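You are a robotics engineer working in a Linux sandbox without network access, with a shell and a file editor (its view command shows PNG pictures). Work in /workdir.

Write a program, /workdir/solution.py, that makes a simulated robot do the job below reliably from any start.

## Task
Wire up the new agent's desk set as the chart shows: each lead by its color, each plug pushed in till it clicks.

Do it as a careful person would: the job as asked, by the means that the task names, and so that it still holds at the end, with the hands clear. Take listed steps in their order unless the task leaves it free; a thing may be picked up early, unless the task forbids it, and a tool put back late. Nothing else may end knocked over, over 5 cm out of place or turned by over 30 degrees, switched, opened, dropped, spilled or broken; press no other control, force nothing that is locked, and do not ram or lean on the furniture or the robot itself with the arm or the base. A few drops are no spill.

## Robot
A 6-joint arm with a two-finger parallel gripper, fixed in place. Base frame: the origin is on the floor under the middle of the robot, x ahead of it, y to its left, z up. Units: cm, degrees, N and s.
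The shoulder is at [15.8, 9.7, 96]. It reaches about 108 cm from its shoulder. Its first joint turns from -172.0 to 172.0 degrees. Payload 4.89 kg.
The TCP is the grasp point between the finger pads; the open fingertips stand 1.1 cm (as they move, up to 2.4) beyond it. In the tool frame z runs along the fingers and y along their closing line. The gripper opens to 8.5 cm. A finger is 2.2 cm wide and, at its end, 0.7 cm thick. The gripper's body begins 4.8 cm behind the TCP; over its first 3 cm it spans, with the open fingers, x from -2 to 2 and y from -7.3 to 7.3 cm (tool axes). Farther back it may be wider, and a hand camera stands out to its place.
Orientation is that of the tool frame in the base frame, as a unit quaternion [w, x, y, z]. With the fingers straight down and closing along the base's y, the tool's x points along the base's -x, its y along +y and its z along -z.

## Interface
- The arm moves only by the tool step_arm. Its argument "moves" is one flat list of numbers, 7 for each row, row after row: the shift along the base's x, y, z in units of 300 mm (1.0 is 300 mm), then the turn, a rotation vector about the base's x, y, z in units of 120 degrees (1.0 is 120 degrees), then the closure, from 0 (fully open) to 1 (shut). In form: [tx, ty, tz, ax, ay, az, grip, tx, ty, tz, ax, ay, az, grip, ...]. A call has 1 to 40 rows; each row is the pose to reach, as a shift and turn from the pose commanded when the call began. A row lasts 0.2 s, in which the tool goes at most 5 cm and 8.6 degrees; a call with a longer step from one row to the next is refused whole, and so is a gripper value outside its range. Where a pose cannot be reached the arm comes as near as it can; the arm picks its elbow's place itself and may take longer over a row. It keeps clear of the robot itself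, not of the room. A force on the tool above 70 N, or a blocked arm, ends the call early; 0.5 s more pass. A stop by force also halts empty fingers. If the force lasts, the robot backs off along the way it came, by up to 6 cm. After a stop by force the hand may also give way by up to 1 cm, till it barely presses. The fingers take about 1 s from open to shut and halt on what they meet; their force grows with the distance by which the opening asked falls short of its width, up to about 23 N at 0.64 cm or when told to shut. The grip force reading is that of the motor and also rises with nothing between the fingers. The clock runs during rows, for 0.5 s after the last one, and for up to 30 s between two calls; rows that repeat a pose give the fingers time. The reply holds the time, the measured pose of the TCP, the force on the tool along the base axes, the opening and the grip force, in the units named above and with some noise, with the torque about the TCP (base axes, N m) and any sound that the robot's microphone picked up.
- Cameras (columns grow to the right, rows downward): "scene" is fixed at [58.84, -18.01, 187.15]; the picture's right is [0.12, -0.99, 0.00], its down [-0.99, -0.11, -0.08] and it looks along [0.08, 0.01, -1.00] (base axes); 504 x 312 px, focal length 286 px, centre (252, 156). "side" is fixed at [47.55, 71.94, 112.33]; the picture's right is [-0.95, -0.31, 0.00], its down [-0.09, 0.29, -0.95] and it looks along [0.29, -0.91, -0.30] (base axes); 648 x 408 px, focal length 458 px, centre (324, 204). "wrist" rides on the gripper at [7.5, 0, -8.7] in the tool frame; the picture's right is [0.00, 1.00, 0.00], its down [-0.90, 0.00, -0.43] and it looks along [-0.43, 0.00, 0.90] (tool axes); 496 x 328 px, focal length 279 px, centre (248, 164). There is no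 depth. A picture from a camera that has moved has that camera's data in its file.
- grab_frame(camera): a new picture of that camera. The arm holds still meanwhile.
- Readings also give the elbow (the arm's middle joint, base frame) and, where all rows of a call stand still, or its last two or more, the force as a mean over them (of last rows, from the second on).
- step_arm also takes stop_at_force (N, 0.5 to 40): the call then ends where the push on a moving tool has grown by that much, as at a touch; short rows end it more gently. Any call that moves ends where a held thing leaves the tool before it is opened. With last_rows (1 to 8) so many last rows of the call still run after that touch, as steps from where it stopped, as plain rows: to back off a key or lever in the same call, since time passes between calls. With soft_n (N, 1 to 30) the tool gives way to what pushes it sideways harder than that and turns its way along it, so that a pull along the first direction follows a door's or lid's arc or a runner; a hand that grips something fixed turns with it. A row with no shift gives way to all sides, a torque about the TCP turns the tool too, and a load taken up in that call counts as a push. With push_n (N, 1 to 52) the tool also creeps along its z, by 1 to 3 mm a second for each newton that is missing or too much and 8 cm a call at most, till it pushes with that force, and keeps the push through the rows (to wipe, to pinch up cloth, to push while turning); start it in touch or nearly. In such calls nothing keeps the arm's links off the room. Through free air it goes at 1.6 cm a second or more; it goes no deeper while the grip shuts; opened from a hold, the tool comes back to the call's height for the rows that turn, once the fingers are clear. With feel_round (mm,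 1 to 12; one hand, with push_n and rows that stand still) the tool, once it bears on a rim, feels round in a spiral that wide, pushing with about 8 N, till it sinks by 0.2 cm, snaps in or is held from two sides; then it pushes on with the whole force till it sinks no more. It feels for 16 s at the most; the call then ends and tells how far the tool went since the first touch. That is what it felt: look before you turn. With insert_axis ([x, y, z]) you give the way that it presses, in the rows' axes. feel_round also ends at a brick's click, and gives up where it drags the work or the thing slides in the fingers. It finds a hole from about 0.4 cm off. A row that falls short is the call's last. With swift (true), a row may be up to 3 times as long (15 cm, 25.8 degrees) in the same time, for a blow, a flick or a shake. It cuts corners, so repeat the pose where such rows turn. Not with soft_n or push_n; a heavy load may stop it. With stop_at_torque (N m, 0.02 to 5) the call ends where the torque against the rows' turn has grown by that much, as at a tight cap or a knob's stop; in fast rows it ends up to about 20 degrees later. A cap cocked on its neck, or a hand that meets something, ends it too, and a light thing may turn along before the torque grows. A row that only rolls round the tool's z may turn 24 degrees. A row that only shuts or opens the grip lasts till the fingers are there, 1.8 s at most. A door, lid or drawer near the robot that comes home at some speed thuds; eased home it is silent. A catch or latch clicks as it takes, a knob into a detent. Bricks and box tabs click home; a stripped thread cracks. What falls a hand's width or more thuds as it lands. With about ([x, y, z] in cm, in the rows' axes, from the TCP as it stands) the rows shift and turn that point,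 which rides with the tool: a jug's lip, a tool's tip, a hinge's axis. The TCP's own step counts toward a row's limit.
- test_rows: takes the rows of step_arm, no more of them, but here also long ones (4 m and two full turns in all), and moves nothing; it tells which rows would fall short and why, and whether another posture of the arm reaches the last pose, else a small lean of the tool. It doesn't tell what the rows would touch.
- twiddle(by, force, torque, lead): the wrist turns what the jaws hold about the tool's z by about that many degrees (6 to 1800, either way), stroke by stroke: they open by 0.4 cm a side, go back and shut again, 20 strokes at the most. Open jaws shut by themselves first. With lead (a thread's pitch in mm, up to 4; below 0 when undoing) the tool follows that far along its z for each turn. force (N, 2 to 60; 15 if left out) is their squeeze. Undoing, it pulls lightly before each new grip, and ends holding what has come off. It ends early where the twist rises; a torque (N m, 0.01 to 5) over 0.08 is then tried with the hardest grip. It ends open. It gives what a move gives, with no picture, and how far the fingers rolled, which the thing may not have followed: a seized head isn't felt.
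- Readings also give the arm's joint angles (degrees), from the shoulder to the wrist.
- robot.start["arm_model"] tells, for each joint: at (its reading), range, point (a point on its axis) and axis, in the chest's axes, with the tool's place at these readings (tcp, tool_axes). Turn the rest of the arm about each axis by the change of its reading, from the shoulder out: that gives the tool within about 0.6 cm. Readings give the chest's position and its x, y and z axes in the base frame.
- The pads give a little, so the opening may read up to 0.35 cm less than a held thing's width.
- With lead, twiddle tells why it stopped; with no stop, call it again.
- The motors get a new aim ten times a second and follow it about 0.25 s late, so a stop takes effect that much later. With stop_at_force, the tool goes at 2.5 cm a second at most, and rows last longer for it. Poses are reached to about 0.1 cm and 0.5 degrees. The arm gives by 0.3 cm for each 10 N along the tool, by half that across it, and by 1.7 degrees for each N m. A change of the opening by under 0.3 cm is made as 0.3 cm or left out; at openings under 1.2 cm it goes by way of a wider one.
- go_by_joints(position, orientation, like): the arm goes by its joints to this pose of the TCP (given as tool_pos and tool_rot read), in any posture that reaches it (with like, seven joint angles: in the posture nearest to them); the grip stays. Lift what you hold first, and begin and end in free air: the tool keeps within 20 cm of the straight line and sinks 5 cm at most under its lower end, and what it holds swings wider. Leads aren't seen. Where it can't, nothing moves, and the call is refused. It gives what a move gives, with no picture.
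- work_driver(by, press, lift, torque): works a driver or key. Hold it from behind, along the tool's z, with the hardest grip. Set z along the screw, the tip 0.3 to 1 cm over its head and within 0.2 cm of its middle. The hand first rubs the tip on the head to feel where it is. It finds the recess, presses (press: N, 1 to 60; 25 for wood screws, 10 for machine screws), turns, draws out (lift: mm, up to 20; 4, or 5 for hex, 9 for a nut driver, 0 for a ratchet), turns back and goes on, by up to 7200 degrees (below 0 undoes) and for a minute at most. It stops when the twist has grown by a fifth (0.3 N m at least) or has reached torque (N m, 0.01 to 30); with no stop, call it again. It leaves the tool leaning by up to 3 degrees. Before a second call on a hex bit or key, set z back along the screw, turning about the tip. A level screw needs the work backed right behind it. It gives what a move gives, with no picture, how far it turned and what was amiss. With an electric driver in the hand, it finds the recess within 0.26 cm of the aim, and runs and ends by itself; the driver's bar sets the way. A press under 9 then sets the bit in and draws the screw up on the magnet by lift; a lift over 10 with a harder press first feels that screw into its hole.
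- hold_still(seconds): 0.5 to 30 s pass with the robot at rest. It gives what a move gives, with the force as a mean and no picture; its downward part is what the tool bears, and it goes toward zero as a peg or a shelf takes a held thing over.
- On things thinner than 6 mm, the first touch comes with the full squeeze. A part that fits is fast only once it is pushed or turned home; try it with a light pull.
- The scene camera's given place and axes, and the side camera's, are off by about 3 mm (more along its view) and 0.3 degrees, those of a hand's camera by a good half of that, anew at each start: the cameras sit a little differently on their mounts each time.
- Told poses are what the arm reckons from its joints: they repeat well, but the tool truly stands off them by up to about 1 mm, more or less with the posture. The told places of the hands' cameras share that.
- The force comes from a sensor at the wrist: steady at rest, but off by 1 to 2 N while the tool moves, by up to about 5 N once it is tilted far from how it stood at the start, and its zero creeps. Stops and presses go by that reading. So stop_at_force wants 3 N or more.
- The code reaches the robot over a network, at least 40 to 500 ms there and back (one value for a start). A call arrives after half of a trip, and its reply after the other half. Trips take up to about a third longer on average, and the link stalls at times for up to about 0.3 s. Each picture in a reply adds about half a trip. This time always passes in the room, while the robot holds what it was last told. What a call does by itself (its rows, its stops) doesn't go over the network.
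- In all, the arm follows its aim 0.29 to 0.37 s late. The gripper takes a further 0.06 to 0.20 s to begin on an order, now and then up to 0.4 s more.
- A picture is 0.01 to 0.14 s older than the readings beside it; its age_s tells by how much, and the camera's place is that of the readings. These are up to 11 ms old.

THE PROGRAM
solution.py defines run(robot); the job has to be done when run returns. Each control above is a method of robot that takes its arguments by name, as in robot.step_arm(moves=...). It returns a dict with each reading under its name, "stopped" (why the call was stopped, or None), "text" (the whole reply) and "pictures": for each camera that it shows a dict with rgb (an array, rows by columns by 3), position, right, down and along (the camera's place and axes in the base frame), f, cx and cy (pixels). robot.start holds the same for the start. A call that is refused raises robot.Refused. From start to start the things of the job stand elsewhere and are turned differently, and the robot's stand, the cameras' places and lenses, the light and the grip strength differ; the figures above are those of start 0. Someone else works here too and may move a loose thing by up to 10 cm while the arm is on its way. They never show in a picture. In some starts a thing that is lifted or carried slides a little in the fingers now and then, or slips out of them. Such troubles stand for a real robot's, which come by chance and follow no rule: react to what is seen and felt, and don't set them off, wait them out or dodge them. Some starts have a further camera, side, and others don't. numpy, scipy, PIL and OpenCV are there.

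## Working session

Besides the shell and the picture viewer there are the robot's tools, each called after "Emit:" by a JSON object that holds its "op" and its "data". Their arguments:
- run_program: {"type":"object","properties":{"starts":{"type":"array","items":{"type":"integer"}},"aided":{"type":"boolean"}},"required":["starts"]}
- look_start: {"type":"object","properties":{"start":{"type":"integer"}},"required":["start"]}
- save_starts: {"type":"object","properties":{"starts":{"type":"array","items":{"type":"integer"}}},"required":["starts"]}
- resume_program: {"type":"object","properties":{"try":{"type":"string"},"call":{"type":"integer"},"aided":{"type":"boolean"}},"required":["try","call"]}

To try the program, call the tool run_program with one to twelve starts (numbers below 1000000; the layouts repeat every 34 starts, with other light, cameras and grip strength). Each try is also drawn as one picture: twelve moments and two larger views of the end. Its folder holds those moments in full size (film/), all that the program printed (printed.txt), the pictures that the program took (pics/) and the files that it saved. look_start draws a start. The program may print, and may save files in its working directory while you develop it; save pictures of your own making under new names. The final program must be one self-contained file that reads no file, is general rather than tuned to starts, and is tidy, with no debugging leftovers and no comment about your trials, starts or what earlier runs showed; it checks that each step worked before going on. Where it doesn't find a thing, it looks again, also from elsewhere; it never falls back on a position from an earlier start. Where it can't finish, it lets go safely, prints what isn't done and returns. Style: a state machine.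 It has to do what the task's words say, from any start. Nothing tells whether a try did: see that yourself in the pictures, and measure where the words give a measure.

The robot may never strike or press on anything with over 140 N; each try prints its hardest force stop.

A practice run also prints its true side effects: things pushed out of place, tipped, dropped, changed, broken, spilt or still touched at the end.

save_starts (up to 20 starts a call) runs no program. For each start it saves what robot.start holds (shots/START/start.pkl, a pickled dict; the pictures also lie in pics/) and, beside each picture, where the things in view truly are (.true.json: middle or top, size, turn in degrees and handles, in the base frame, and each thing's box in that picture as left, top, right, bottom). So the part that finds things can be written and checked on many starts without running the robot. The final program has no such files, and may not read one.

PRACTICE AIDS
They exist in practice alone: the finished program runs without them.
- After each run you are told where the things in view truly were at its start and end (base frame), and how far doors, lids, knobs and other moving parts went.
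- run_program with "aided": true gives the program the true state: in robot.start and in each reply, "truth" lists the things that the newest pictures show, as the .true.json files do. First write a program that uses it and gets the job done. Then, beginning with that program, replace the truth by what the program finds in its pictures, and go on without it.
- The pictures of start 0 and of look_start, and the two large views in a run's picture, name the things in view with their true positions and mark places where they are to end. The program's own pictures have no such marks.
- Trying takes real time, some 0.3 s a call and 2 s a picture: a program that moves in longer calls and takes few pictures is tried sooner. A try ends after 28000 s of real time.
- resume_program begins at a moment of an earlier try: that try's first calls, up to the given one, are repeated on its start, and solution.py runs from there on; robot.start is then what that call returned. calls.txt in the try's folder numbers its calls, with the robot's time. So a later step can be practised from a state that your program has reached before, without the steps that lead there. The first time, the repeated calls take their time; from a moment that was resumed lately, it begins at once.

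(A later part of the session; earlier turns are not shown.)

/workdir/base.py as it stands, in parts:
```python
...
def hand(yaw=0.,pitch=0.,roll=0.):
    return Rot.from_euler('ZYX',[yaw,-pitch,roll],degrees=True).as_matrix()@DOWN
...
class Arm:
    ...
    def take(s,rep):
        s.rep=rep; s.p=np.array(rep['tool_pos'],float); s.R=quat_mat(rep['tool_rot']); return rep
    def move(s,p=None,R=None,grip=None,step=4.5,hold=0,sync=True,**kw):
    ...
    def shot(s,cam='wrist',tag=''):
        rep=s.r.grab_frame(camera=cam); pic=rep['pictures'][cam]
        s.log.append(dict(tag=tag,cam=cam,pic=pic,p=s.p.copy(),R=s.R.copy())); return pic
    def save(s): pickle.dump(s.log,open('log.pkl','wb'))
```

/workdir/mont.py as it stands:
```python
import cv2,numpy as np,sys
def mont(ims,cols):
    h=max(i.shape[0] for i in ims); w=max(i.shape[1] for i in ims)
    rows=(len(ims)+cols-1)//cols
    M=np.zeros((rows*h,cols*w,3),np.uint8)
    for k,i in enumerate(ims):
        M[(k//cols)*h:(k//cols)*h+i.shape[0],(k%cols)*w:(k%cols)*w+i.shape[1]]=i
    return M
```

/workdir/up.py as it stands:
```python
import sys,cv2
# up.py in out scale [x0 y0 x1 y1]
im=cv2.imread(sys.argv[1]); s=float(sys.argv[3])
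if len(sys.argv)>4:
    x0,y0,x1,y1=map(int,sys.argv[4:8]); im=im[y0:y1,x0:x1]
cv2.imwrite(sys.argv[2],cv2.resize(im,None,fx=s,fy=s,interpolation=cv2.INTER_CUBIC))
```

Emit:
{"op": "run_program", "data": {"starts": [0]}}

```text
start 0: the program ran to its end; ended at 57 s after 46 calls; force stops 0; side effects: none; picture: runs/003_start0/film.png
truly, at the start (base frame, cm): red lead middle [66.0, 7.6, 74.3]; red plug middle [77.1, 10.7, 74.5], turned -89.0 degrees; red plug middle [77.2, 4.7, 74.5], turned -89.0 degrees; green lead middle [61.8, 23.3, 74.3]; green plug middle [73.3, 24.3, 74.5], turned -100.0 degrees; green plug middle [72.3, 18.4, 74.5], turned -100.0 degrees; blue lead middle [61.6, -22.4, 74.3]; blue plug middle [72.8, -19.5, 74.6], turned -90.0 degrees; blue plug middle [72.7, -25.5, 74.6], turned -90.0 degrees; yellow lead middle [71.7, -5.1, 74.3]; yellow plug middle [82.3, -0.6, 74.6], turned -82.0 degrees; yellow plug middle [83.1, -6.6, 74.6], turned -82.0 degrees; purple lead middle [68.5, -54.6, 74.3]; purple plug middle [79.2, -50.6, 74.5], turned -85.0 degrees; purple plug middle [79.7, -56.6, 74.5], turned -85.0 degrees; orange lead middle [60.6, -39.0, 74.3]
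truly, at the end (base frame, cm): red lead middle [66.0, 7.6, 74.3]; red plug middle [77.1, 10.7, 74.5], turned -89.0 degrees; red plug middle [77.2, 4.7, 74.5], turned -89.0 degrees; green lead middle [61.8, 23.3, 74.3]; green plug middle [73.3, 24.3, 74.5], turned -100.0 degrees; green plug middle [72.3, 18.4, 74.5], turned -100.0 degrees; blue lead middle [61.6, -22.4, 74.3]; blue plug middle [72.8, -19.5, 74.6], turned -90.0 degrees; blue plug middle [72.7, -25.5, 74.6], turned -90.0 degrees; yellow lead middle [71.7, -5.1, 74.3]; yellow plug middle [82.3, -0.6, 74.6], turned -82.0 degrees; yellow plug middle [83.1, -6.6, 74.6], turned -82.0 degrees; purple lead middle [68.5, -54.6, 74.3]; purple plug middle [79.2, -50.6, 74.5], turned -85.0 degrees; purple plug middle [79.7, -56.6, 74.5], turned -85.0 degrees; orange lead middle [60.6, -39.0, 74.3]
time_s: 2.0
tool_pos: [62.05, -14.97, 99.98]
tool_rot: [0.085, 0.001, 0.996, 0.002]
force: [-0.6, 0.5, -0.6]
torque: [-0.08, -0.07, -0.02]
grip_width: 8.51
grasp_force: 0.1
joint angles: [-30.5, 8.9, 0.0, 104.5, 121.7, 84.9, -30.0]
elbow: [12.02, -2.7, 137.99]
joints allow a turn about the tool's z of: [200.0, -140.0]
chest position: [-0.01, -0.01, 96.0]
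chest axes: [[1.0, 0.0, 0.0], [0.0, 1.0, 0.0], [0.0, 0.0, 1.0]] ['stopped', 'text', 'time_s', 'tool_pos', 'tool_rot', 'force', 'torque', 'grip_width', 'grasp_force', 'joint angles', 'elbow', "joints allow a turn about the tool's z of", 'chest position', 'chest axes', 'pictures'] []
taken ['stopped', 'text', 'taken', 'pictures']
[ 69.93  20.03 100.02]
[ 70.06 -15.09 100.02]
[ 69.94 -49.95  99.95]
[ 78.05 -57.95  81.99] 14.0
[ 78.   -48.06  82.02] 16.1
[ 77.95 -38.02  82.03] 18.5
[ 78.03 -27.96  81.96] 20.6
[ 77.98 -17.99  81.97] 22.8
[77.98 -7.96 82.05] 25.0
[78.06  1.94 82.01] 27.1
[77.94 12.   81.97] 29.3
[78.04 22.01 82.  ] 31.4
[77.94 32.01 81.96] 33.6
```

```bash
cd /workdir; ls runs/003_start0 runs/003_start0/pics | head -70; head -20 runs/003_start0/calls.txt; python3 -c "
from mont import *
import pickle
L=pickle.load(open('runs/003_start0/log.pkl','rb'))
ims=[l['pic']['rgb'][::-1,::-1,::-1].copy() for l in L if l['tag'] in('high','port')]
cv2.imwrite('v/a.png',mont(ims[:12],3))
ims=[cv2.resize(l['pic']['rgb'][::-1,::-1,::-1],None,fx=2,fy=2,interpolation=cv2.INTER_CUBIC) for l in L if l['tag']=='plug']
cv2.imwrite('v/b.png',mont(ims,2))
"
```

```text
runs/003_start0:
calls.txt
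film
film.png
log.pkl
pics
printed.txt
solution.py

runs/003_start0/pics:
000_scene.json
000_scene.png
000_side.json
000_side.png
000_wrist.json
000_wrist.png
002_wrist.json
002_wrist.png
005_wrist.json
005_wrist.png
007_wrist.json
007_wrist.png
010_wrist.json
010_wrist.png
012_wrist.json
012_wrist.png
014_wrist.json
014_wrist.png
017_wrist.json
017_wrist.png
019_wrist.json
019_wrist.png
022_wrist.json
022_wrist.png
024_wrist.json
024_wrist.png
026_wrist.json
026_wrist.png
029_wrist.json
029_wrist.png
031_wrist.json
031_wrist.png
033_wrist.json
033_wrist.png
034_side.json
034_side.png
036_scene.json
036_scene.png
039_wrist.json
039_wrist.png
044_wrist.json
044_wrist.png
049_wrist.json
049_wrist.png
054_wrist.json
054_wrist.png
1 2.0 s step_arm
2 2.3 s grab_frame
3 5.2 s step_arm
4 5.4 s grab_frame
5 8.3 s step_arm
6 8.6 s grab_frame
7 11.5 s step_arm
8 11.7 s grab_frame
9 14.0 s step_arm
10 14.3 s grab_frame
11 16.1 s step_arm
12 16.5 s grab_frame
13 18.5 s step_arm
14 18.8 s grab_frame
15 20.6 s step_arm
16 20.9 s grab_frame
17 22.8 s step_arm
18 23.1 s grab_frame
19 25.0 s step_arm
20 25.2 s grab_frame
```

View /workdir/v/a.png

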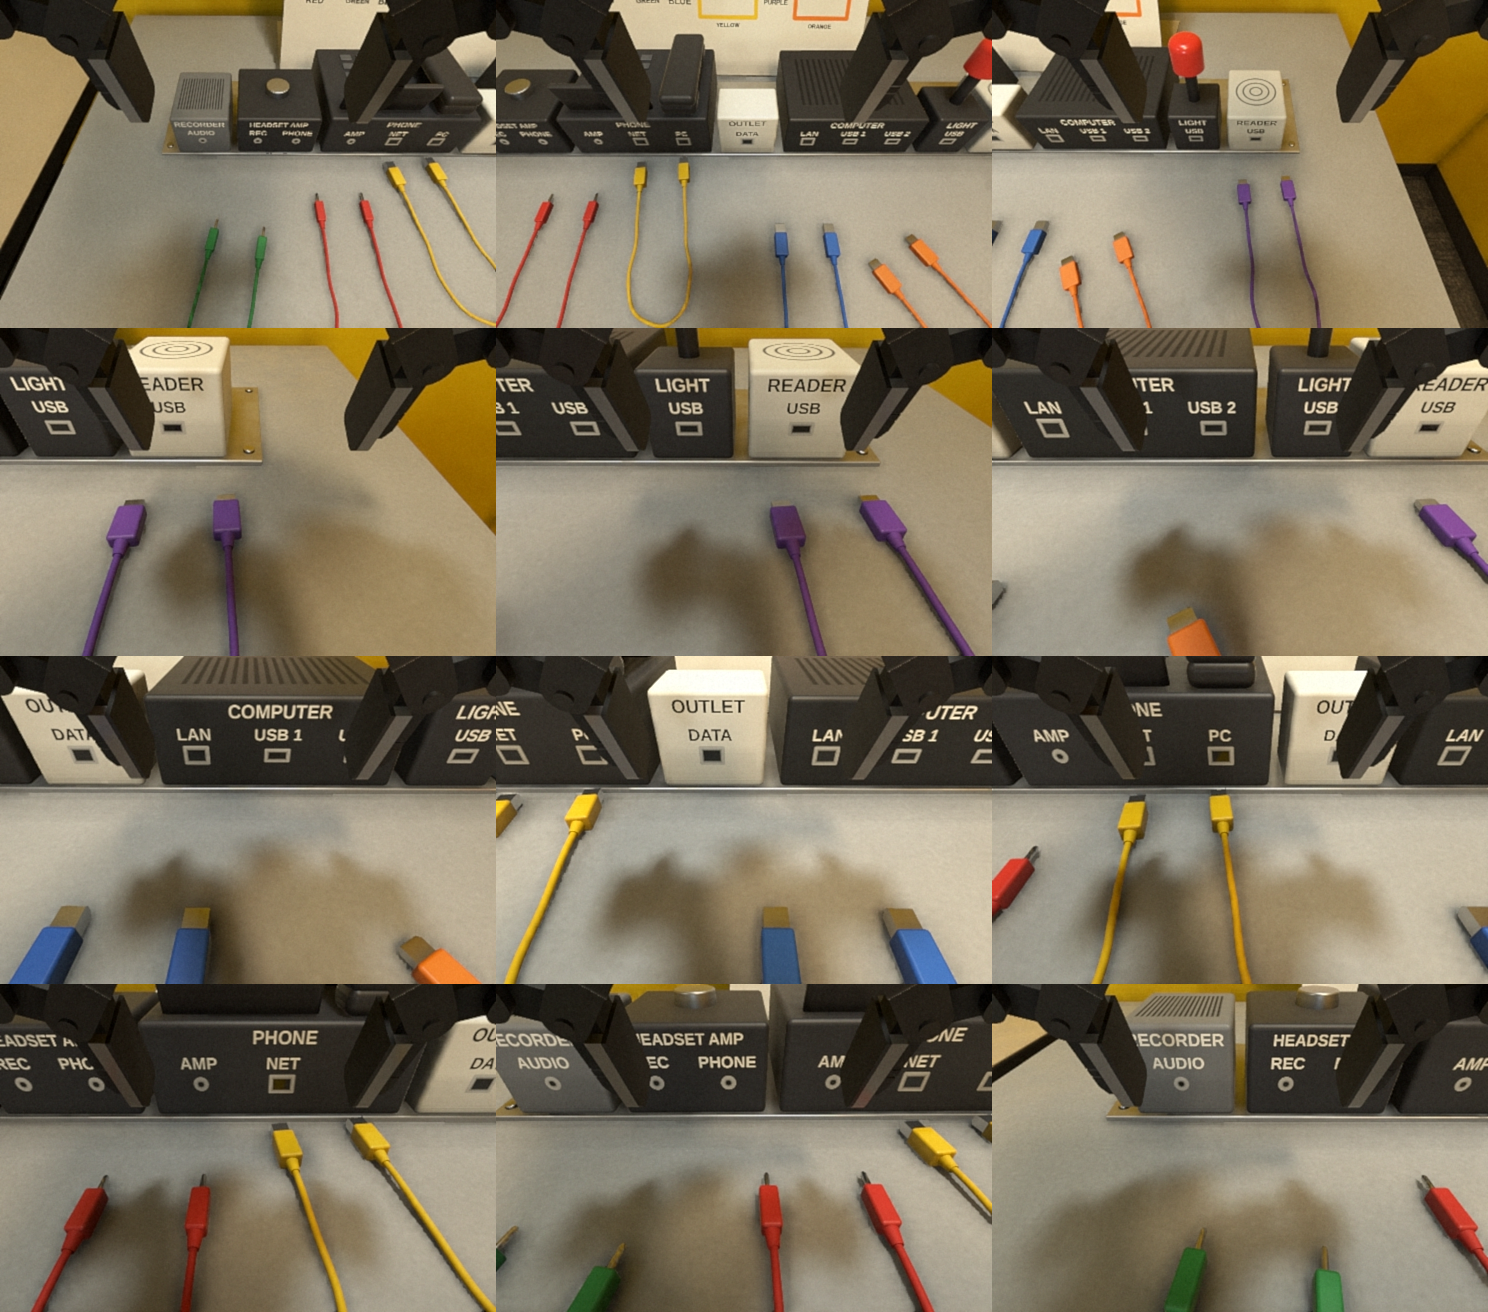

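View /workdir/v/b.png

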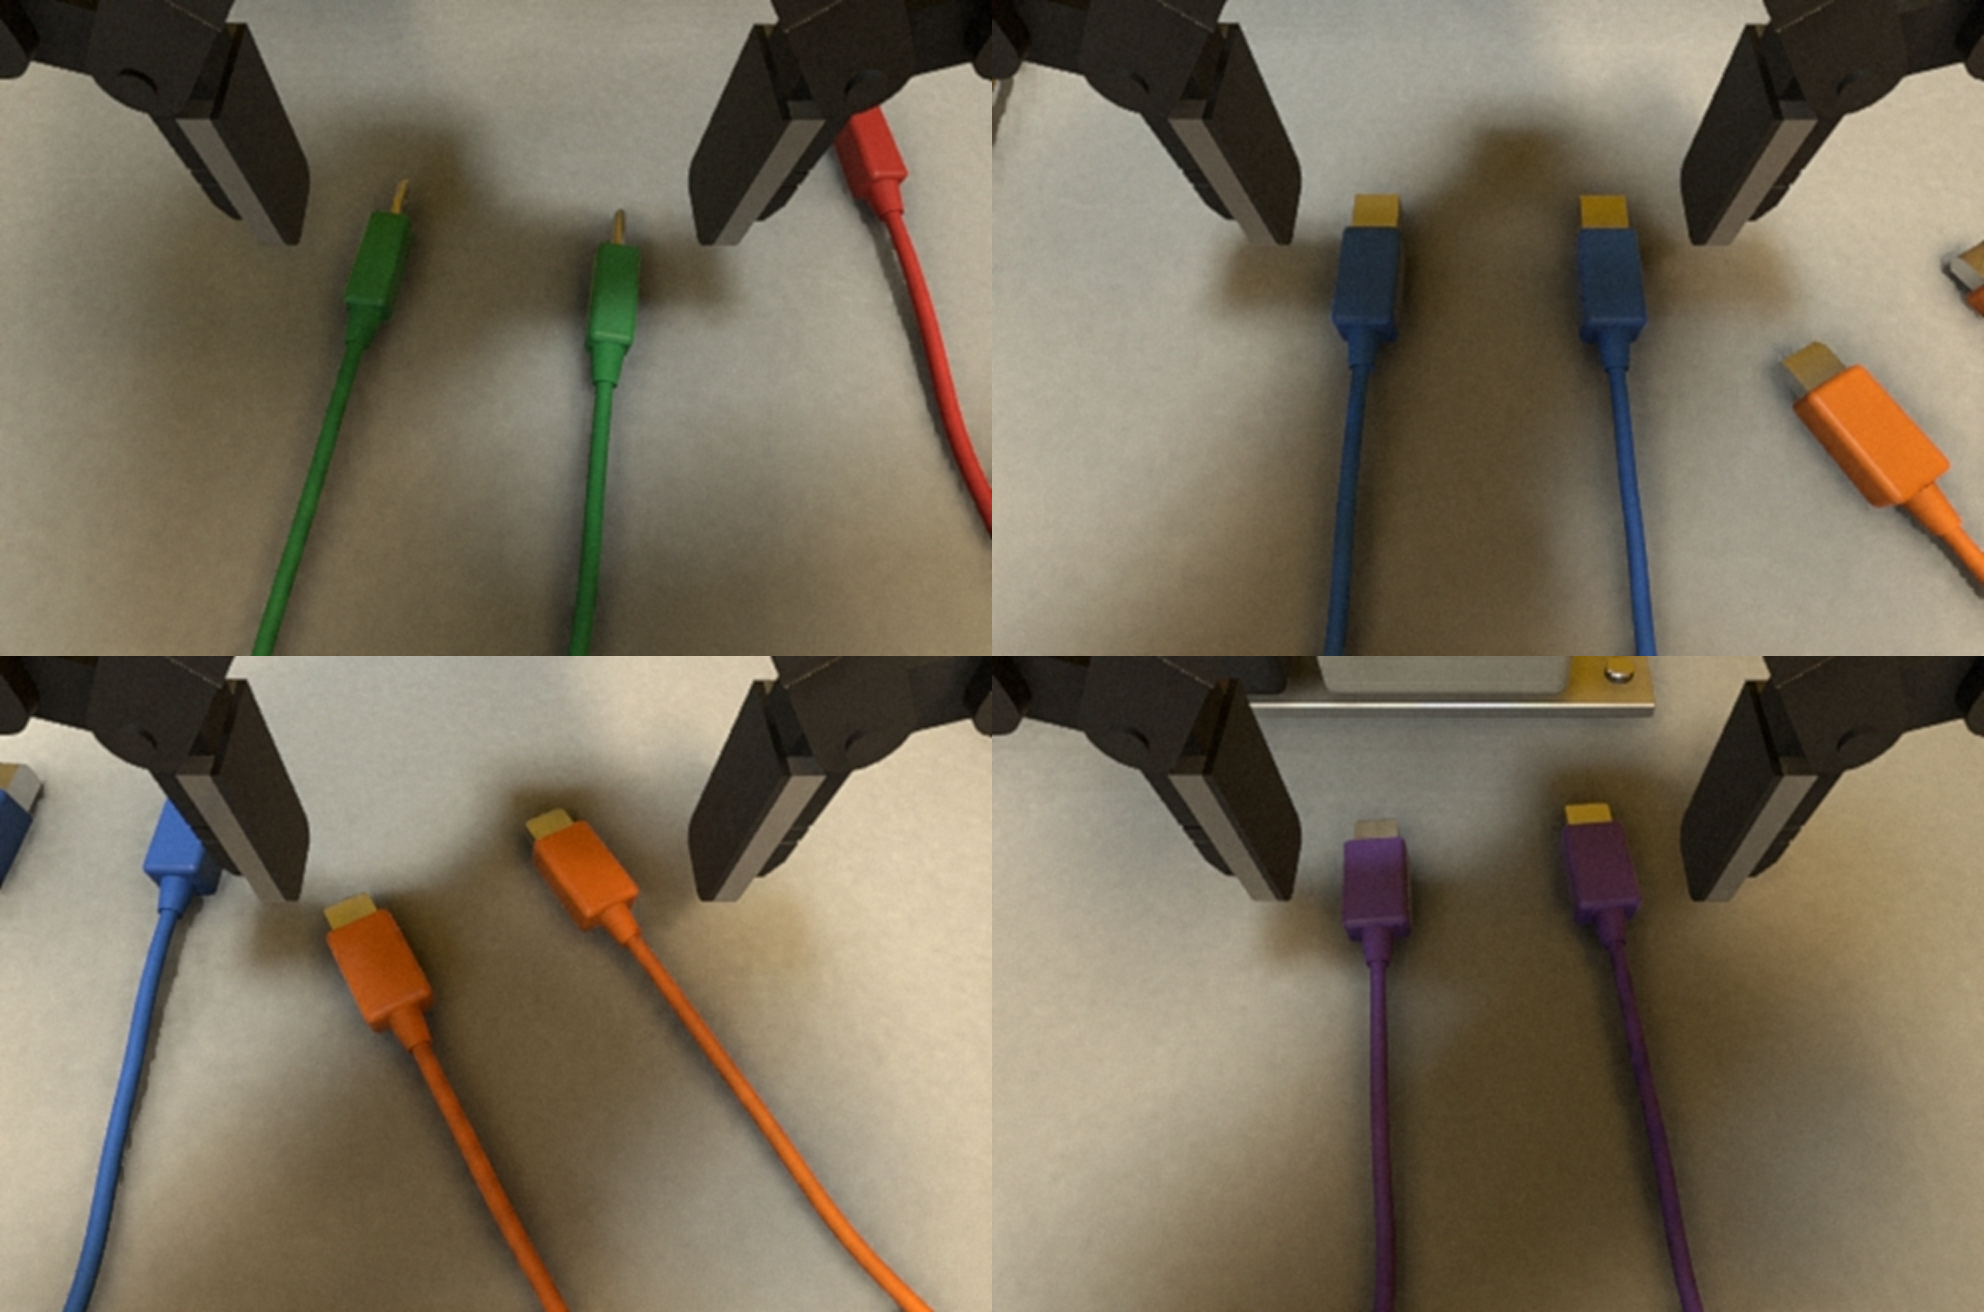

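```bash
cd /workdir; cat > geo.py <<'E'
import numpy as np, cv2, pickle, json, glob, os
from mont import mont
def proj(pic,P):
    d=np.asarray(P,float)-np.asarray(pic['position']); z=d@np.asarray(pic['along'])
    return np.stack([pic['cx']+pic['f']*(d@np.asarray(pic['right']))/z,pic['cy']+pic['f']*(d@np.asarray(pic['down']))/z],-1)
def ray(pic,uv):
    uv=np.asarray(uv,float)
    return np.asarray(pic['along'])+((uv[...,0:1]-pic['cx'])*np.asarray(pic['right'])+(uv[...,1:2]-pic['cy'])*np.asarray(pic['down']))/pic['f']
def warp(pic,P,img=None,off=0.5):
    uv=(proj(pic,P)-off).astype(np.float32)
    return cv2.remap(pic['rgb'] if img is None else img,uv[...,0],uv[...,1],cv2.INTER_CUBIC)
def load(path):
    d=json.load(open(path.replace('.png','.json'))); d={k:(np.array(v) if isinstance(v,list) else v) for k,v in d.items()}
    d['rgb']=cv2.imread(path)[:,:,::-1].copy(); return d
E
python3 -c "
from geo import *
L=pickle.load(open('runs/003_start0/log.pkl','rb'))
P=[l['pic'] for l in L if l['tag']=='port']
print({k:v for k,v in P[0].items() if k!='rgb'})
for a,b in zip(P[:-1],P[1:]):
    ym=(a['position'][1]+b['position'][1])/2
    best=[]
    for x in np.arange(84,90,0.05):
        Y,Z=np.meshgrid(np.arange(ym+.0+1.5,ym-1.5,-0.04),np.arange(80,75,-0.04))
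        G=np.stack([Y*0+x,Y,Z],-1)
        A=warp(a,G).mean(-1);B=warp(b,G).mean(-1)
        best.append((np.corrcoef(A.ravel(),B.ravel())[0,1],x))
    print(ym,max(best))
"

```

```text
{'position': array([ 67.57, -57.98,  86.88]), 'right': array([-3.9e-03,  1.0e+00,  3.0e-04]), 'down': array([0.6382, 0.0023, 0.7699]), 'along': array([ 0.7699,  0.0033, -0.6382]), 'f': 278.9, 'cx': 248.0, 'cy': 164.0, 'age_s': 0.042}
-53.035 (np.float64(0.9812651620892676), np.float64(86.59999999999985))
-43.03 (np.float64(0.9714905147662274), np.float64(86.64999999999985))
-32.98 (np.float64(0.9614641667775414), np.float64(86.64999999999985))
-23.025 (np.float64(0.9711885301421771), np.float64(86.54999999999986))
-12.98 (np.float64(0.9359027702338577), np.float64(86.74999999999984))
-2.9450000000000003 (np.float64(0.935580200636488), np.float64(86.59999999999985))
6.99 (np.float64(0.9909140023993476), np.float64(86.64999999999985))
16.975 (np.float64(0.9890598028634834), np.float64(86.59999999999985))
26.97 (np.float64(0.9807700841800618), np.float64(86.74999999999984))
```

```bash
cd /workdir; python3 -c "
from geo import *
L=pickle.load(open('runs/003_start0/log.pkl','rb'))
P=[l['pic'] for l in L if l['tag']=='port']
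s=0.025
ys=np.arange(38,-66,-s); zs=np.arange(84,73,-s)
Y,Z=np.meshgrid(ys,zs); G=np.stack([Y*0+86.63,Y,Z],-1)
out=np.zeros(Y.shape+(3,),np.uint8); bd=np.full(Y.shape,1e9)
for p in P:
    d=abs(Y-p['position'][1]); W=warp(p,G); m=d<bd; out[m]=W[m]; bd[m]=d[m]
out=out[:,:,::-1].copy()
for y in range(-65,38,1):
    c=int((38-y)/s); cv2.line(out,(c,out.shape[0]-(14 if y%5 else 30)),(c,out.shape[0]),(0,0,255),1)
    if y%5==0: cv2.putText(out,str(y),(c+2,out.shape[0]-16),0,0.5,(0,0,255),1)
n=out.shape[1]//3
parts=[out[:,i*n:(i+1)*n].copy() for i in range(3)]
for p in parts:
  for z in range(74,84):
    r=int((84-z)/s); cv2.line(p,(0,r),(15,r),(0,0,255),1); cv2.putText(p,str(z),(17,r+4),0,0.5,(0,0,255),1)
cv2.imwrite('v/a.png',np.vstack(parts))
"

```

```text
(no output)
```

View /workdir/v/a.png

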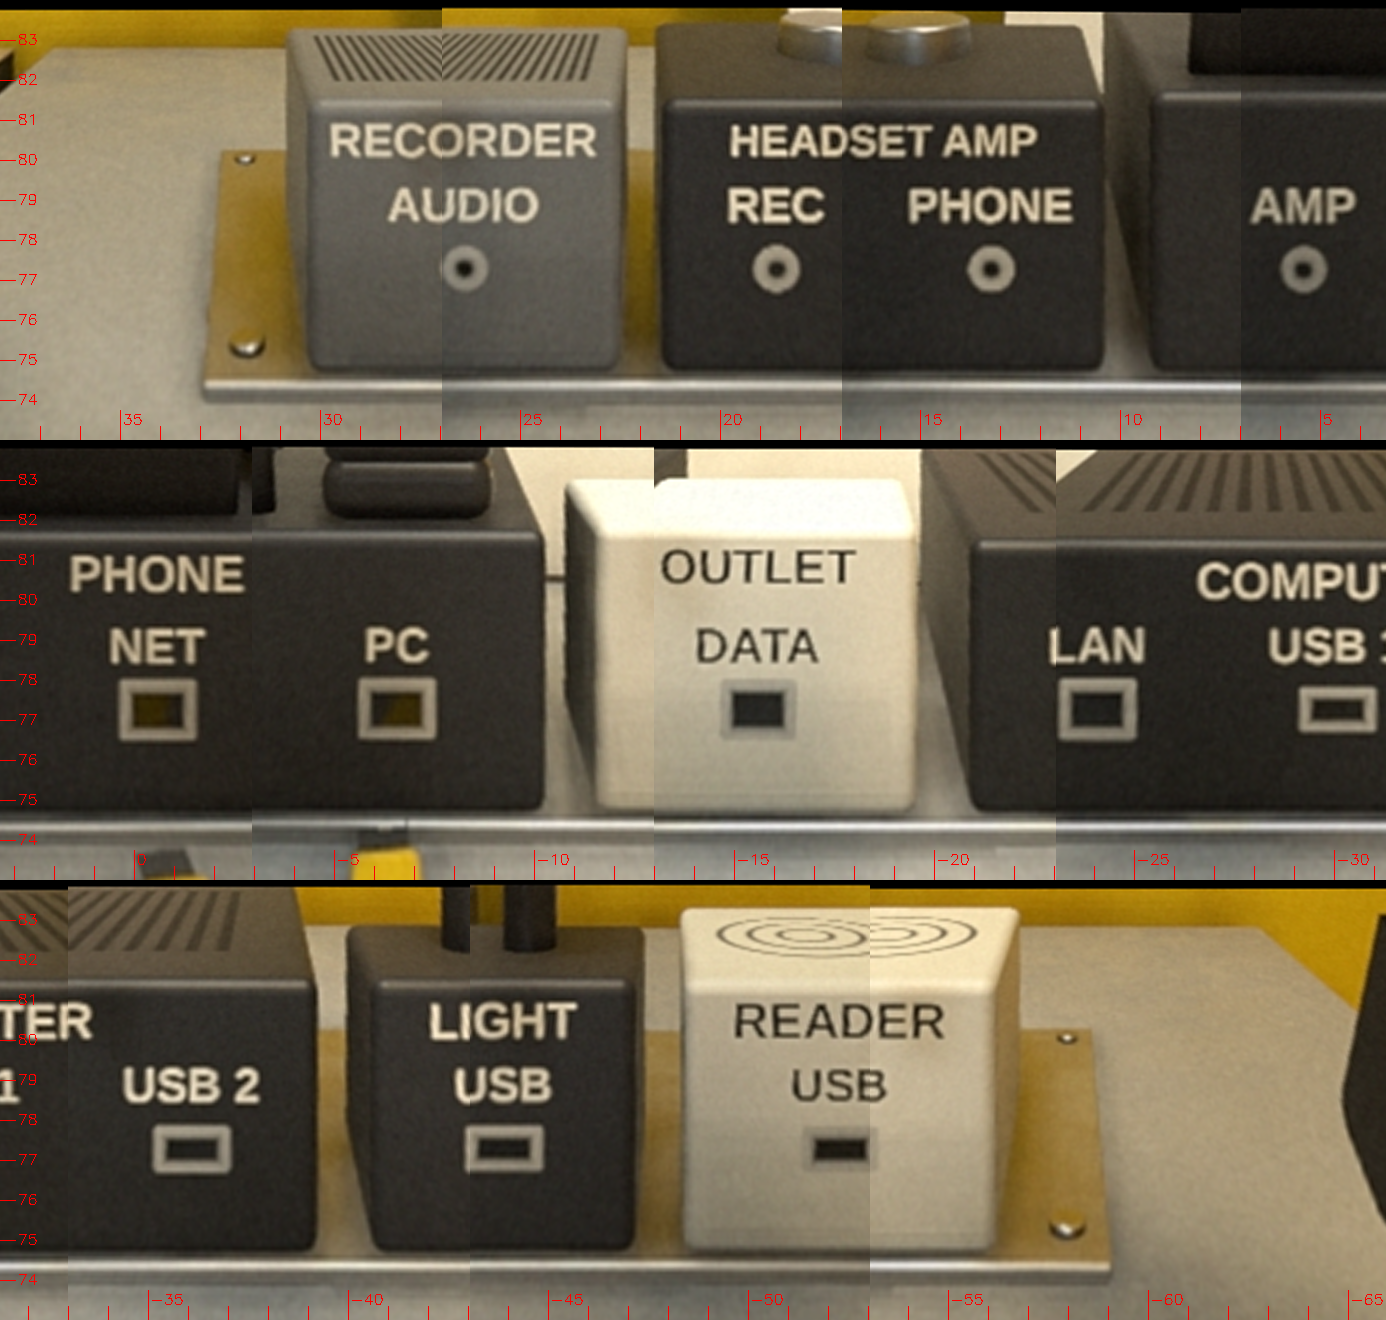

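```bash
cd /workdir; python3 -c "
from geo import *
L=pickle.load(open('runs/003_start0/log.pkl','rb'))
P=[l['pic'] for l in L if l['tag']=='plug']
ims=[]
for p,(cx,cy,yaw,z) in zip([P[0],P[1],P[3]],[(72.3,18.4,-10,75.1),(72.8,-19.5,0,75.3),(79.2,-50.6,5,75.0)]):
    s=0.01
    V,U=np.meshgrid(np.arange(2,-2,-s),np.arange(4,-4,-s))
    c,sn=np.cos(np.radians(yaw)),np.sin(np.radians(yaw))
    G=np.stack([cx+c*U-sn*V,cy+sn*U+c*V,U*0+z],-1)
    W=np.clip(warp(p,G)[:,:,::-1]*1.5,0,255).astype(np.uint8).copy()
    for k in range(0,800,50): cv2.line(W,(0,k),(30 if k%100==0 else 15,k),(0,0,255),1)
    for k in range(0,400,50): cv2.line(W,(k,0),(k,30 if k%100==0 else 15),(0,0,255),1)
    ims.append(W)
cv2.imwrite('v/a.png',mont(ims,3))
"; python3 up.py runs/003_start0/pics/034_side.png v/b.png 2
```

```text
(no output)
```

View /workdir/v/a.png

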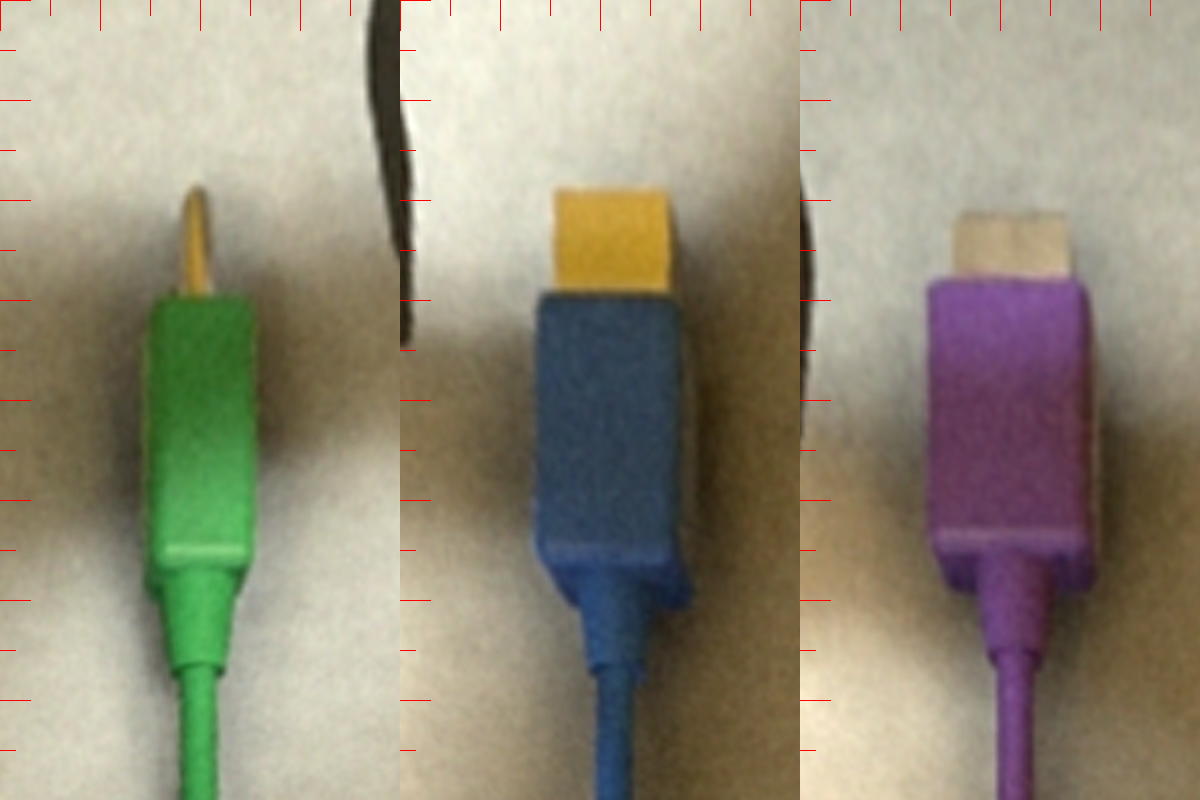

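View /workdir/v/b.png

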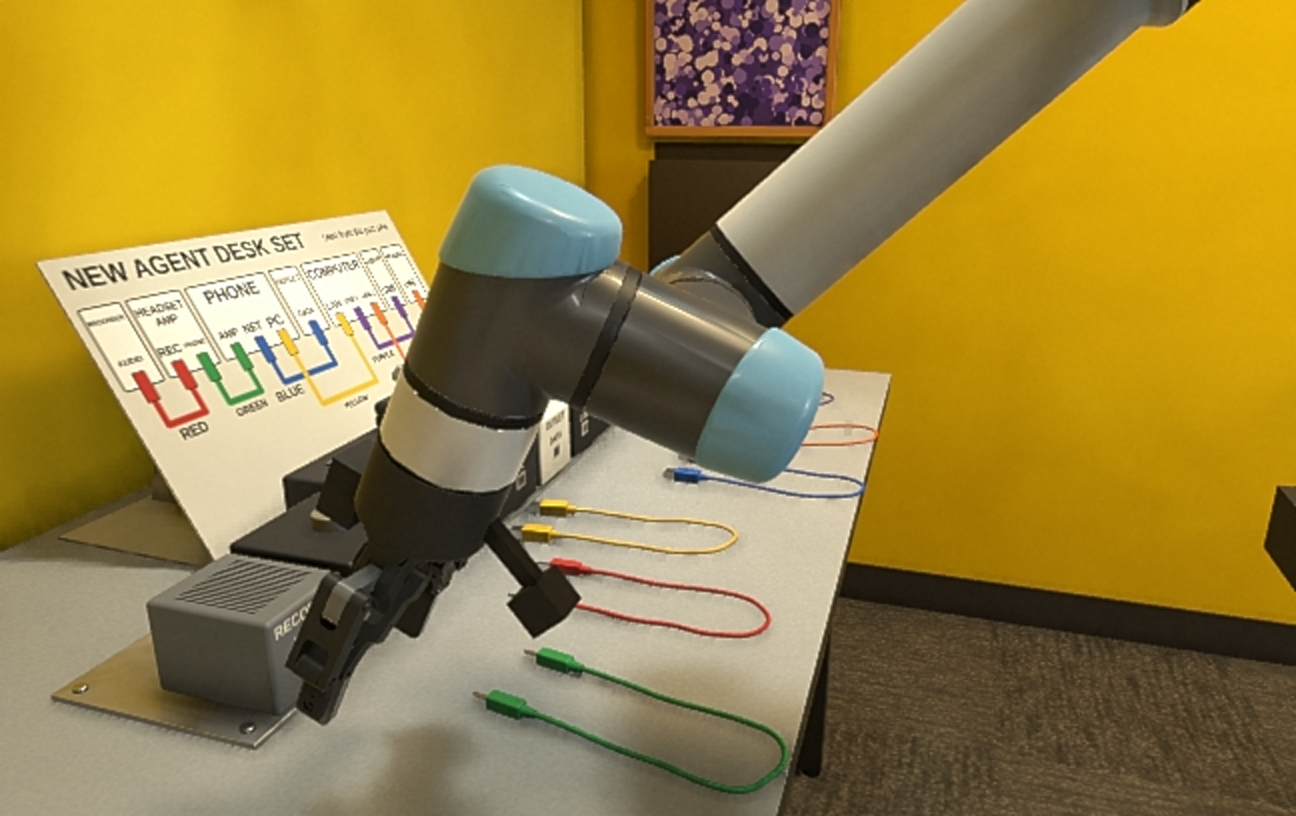

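```bash
cd /workdir; cp base.py solution.py; cat >> solution.py <<'E'
def say(a,t):
    r=a.rep; print(t,r['time_s'],a.p,r['force'],r['torque'],r['grip_width'],r['grasp_force'],r['stopped'],{k:v for k,v in r.items() if k not in('stopped','text','time_s','tool_pos','tool_rot','force','torque','grip_width','grasp_force','joint angles','elbow',"joints allow a turn about the tool's z of",'chest position','chest axes','pictures')})
def G(w): return 1-w/8.5
def run(robot):
    a=Arm(robot)
    P=15
    a.move([72,-13,84],hand(0,P),grip=G(1.5),hold=2); say(a,'pre'); a.shot(tag='fing')
    a.move([72,-13,77.3],hand(0,P),hold=2); say(a,'low')
    a.move([72,-13,75.5],hand(0,P),step=0.15,stop_at_force=4); say(a,'touch'); print(a.rep['text'])
    a.take(robot.hold_still(seconds=0.5)); say(a,'still'); a.shot(tag='touch')
    a.move([72,-13,82],hand(0,P),grip=G(3.2))
    def do(C,yaw,port,tip,h):
        u=np.array([np.cos(np.radians(yaw)),np.sin(np.radians(yaw)),0])
        T=np.array([C[0],C[1],76.65])-0.72*u
        a.move(T+[0,0,5],hand(yaw,P),grip=G(3.2),hold=1); say(a,'above'); a.shot(tag='above')
        a.move(T,hand(yaw,P),hold=1); say(a,'at'); a.shot(tag='at')
        a.move(T,hand(yaw,P),grip=1,hold=3); say(a,'shut'); a.shot(tag='shut')
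        dz=a.p[2]-(74+h/2)
        a.move(T+[0,0,4],hand(yaw,P),hold=1); say(a,'lift'); a.shot(tag='lift')
        Q=np.array([86.63-tip-1.3-0.72,port,77.2+dz])
        a.move(Q+[-3,0,1],hand(0,P),step=2.5); a.move(Q+[-1.0,0,0],hand(0,P),hold=1); a.move(Q+[-0.6,0,0],hand(0,P),hold=1); say(a,'front'); a.shot(tag='front');a.shot('side')
        for k in range(12):
            a.move(a.cp+[0.25,0,0],sync=False,hold=2); say(a,'in%d'%k)
            if abs(a.rep['force'][0])>28: break
        a.shot(tag='in')
        a.move(grip=G(2.8),hold=3); say(a,'open'); a.shot(tag='open')
        a.move(a.p+[-1.5,0,5]); a.shot(tag='after'); a.shot('side')
    do((72.6,-19.5),0,-0.58,1.4,1.3)
    do((79.2,-50.6),5,-30.1,1.0,1.0)
    do((72.05,18.44),-10,5.42,1.5,1.1)
    a.move([60,-15,100],hand(0,10),grip=0); a.shot('scene')
    a.save()
E
```

```text
(no output)
```

Emit:
{"op": "run_program", "data": {"starts": [0]}}

```text
start 0: the program ran to its end; ended at 130 s after 99 calls; force stops 0; side effects: none; picture: runs/004_start0/film.png
truly, at the start (base frame, cm): red lead middle [66.0, 7.6, 74.3]; red plug middle [77.1, 10.7, 74.5], turned -89.0 degrees; red plug middle [77.2, 4.7, 74.5], turned -89.0 degrees; green lead middle [61.8, 23.3, 74.3]; green plug middle [73.3, 24.3, 74.5], turned -100.0 degrees; green plug middle [72.3, 18.4, 74.5], turned -100.0 degrees; blue lead middle [61.6, -22.4, 74.3]; blue plug middle [72.8, -19.5, 74.6], turned -90.0 degrees; blue plug middle [72.7, -25.5, 74.6], turned -90.0 degrees; yellow lead middle [71.7, -5.1, 74.3]; yellow plug middle [82.3, -0.6, 74.6], turned -82.0 degrees; yellow plug middle [83.1, -6.6, 74.6], turned -82.0 degrees; purple lead middle [68.5, -54.6, 74.3]; purple plug middle [79.2, -50.6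, 74.5], turned -85.0 degrees; purple plug middle [79.7, -56.6, 74.5], turned -85.0 degrees; orange lead middle [60.6, -39.0, 74.3]
truly, at the end (base frame, cm): red lead middle [66.0, 7.6, 74.3]; red plug middle [77.1, 10.7, 74.5], turned -89.0 degrees; red plug middle [77.2, 4.7, 74.5], turned -89.0 degrees; green lead middle [71.2, 9.9, 75.2]; green plug middle [74.0, 24.3, 74.5], turned -31.0 degrees; green plug middle [85.4, 5.5, 77.3], turned -90.0 degrees; blue lead middle [71.8, -8.3, 75.2]; blue plug middle [85.3, -0.6, 77.3], turned -90.0 degrees; blue plug middle [73.2, -24.9, 74.6], turned -163.0 degrees; yellow lead middle [71.7, -5.1, 74.3]; yellow plug middle [82.3, -0.6, 74.6], turned -82.0 degrees; yellow plug middle [83.1, -6.6, 74.6], turned -82.0 degrees; purple lead middle [74.3, -40.0, 75.2]; purple plug middle [85.1, -30.1, 77.3], turned -90.0 degrees; purple plug middle [79.9, -55.7, 74.5], turned -151.0 degrees; orange lead middle [60.6, -39.0, 74.3]
9, 1.6, 3.9] [0.0, 0.13, -0.05] 1.67 22.4 None {'mean force': [-20.55, 1.63, 3.83]}
in8 79.1 [ 84.47 -30.06  79.52] [-27.2, 1.9, 4.3] [0.02, 0.26, -0.04] 1.72 22.4 None {'mean force': [-26.82, 1.98, 4.4]}
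in9 80.6 [ 84.65 -30.05  79.47] [-29.3, 2.2, 4.6] [-0.04, 0.4, -0.07] 1.72 22.8 None {'mean force': [-29.08, 2.42, 4.48]}
open 83.9 [ 84.64 -30.05  79.47] [-1.1, 0.6, -0.6] [-0.1, -0.14, -0.02] 2.79 0.1 None {'mean force': [-1.05, 0.54, -0.47]}
above 90.0 [71.37 18.67 81.73] [-0.9, 0.7, -0.5] [-0.1, -0.13, -0.02] 3.19 0.0 None {}
at 92.0 [71.37 18.55 76.59] [-0.6, 0.7, -0.2] [-0.09, -0.08, -0.01] 3.19 0.0 None {}
shut 94.2 [71.35 18.57 76.66] [-0.4, 0.6, -0.9] [-0.1, -0.07, -0.02] 1.08 23.1 None {'mean force': [-0.54, 0.69, -0.84]}
lift 95.9 [71.34 18.56 80.67] [-0.4, 0.6, -0.8] [-0.09, -0.07, -0.04] 1.08 22.4 None {}
front 101.3 [82.54  5.45 79.23] [-1.2, 0.5, -0.9] [-0.1, -0.16, -0.02] 1.08 22.3 None {}
in0 103.7 [82.73  5.46 79.24] [-0.8, 1.1, -0.6] [-0.16, -0.09, -0.03] 1.08 23.1 None {'mean force': [-0.81, 0.97, -0.55]}
in1 105.2 [83.04  5.38 79.25] [-0.9, 0.8, -0.6] [-0.1, -0.11, -0.03] 1.08 22.4 None {'mean force': [-0.86, 0.76, -0.56]}
in2 106.8 [83.24  5.47 79.4 ] [-2.8, 1.1, 1.2] [-0.07, -0.02, -0.01] 1.08 23.1 None {'mean force': [-4.44, 1.08, 0.97]}
in3 108.3 [83.45  5.45 79.39] [-6.1, 1.9, 2.1] [-0.08, -0.05, 0.01] 1.08 23.2 None {'mean force': [-5.85, 2.01, 1.94]}
in4 109.9 [83.69  5.45 79.4 ] [-3.5, 1.9, 1.5] [-0.03, -0.17, 0.03] 1.08 22.9 None {'mean force': [-3.44, 2.08, 1.56]}
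in5 111.5 [83.84  5.47 79.41] [-8.2, 1.7, 2.4] [-0.01, -0.1, 0.04] 1.08 22.9 None {'mean force': [-7.99, 1.66, 2.39]}
in6 113.0 [83.97  5.46 79.43] [-12.6, 1.5, 3.3] [-0.03, 0.07, 0.04] 1.08 22.9 None {'mean force': [-12.18, 1.37, 3.24]}
in7 114.6 [84.34  5.46 79.41] [-7.6, 1.8, 2.8] [-0.04, -0.07, 0.04] 1.08 22.7 None {'mean force': [-8.44, 1.68, 2.69], 'heard': 'snap'}
in8 116.1 [84.41  5.48 79.41] [-13.5, 1.4, 3.5] [-0.02, -0.05, 0.03] 1.08 22.6 None {'mean force': [-13.32, 1.41, 3.52]}
in9 117.7 [84.43  5.48 79.41] [-22.2, 0.8, 4.6] [-0.05, 0.06, 0.02] 1.08 22.8 None {'mean force': [-21.95, 0.85, 4.46]}
in10 119.2 [84.46  5.47 79.38] [-27.9, 0.5, 4.9] [-0.09, 0.21, -0.01] 1.08 23.0 None {'mean force': [-27.56, 0.48, 4.75]}
in11 120.8 [84.84  5.43 79.32] [-25.8, 1.8, 4.3] [-0.07, 0.4, 0.02] 1.08 22.9 None {'mean force': [-26.47, 1.87, 4.37]}
open 124.2 [84.83  5.43 79.32] [-0.8, 0.9, -0.6] [-0.13, -0.11, -0.02] 2.79 0.0 None {'mean force': [-0.71, 0.59, -0.48]}
```

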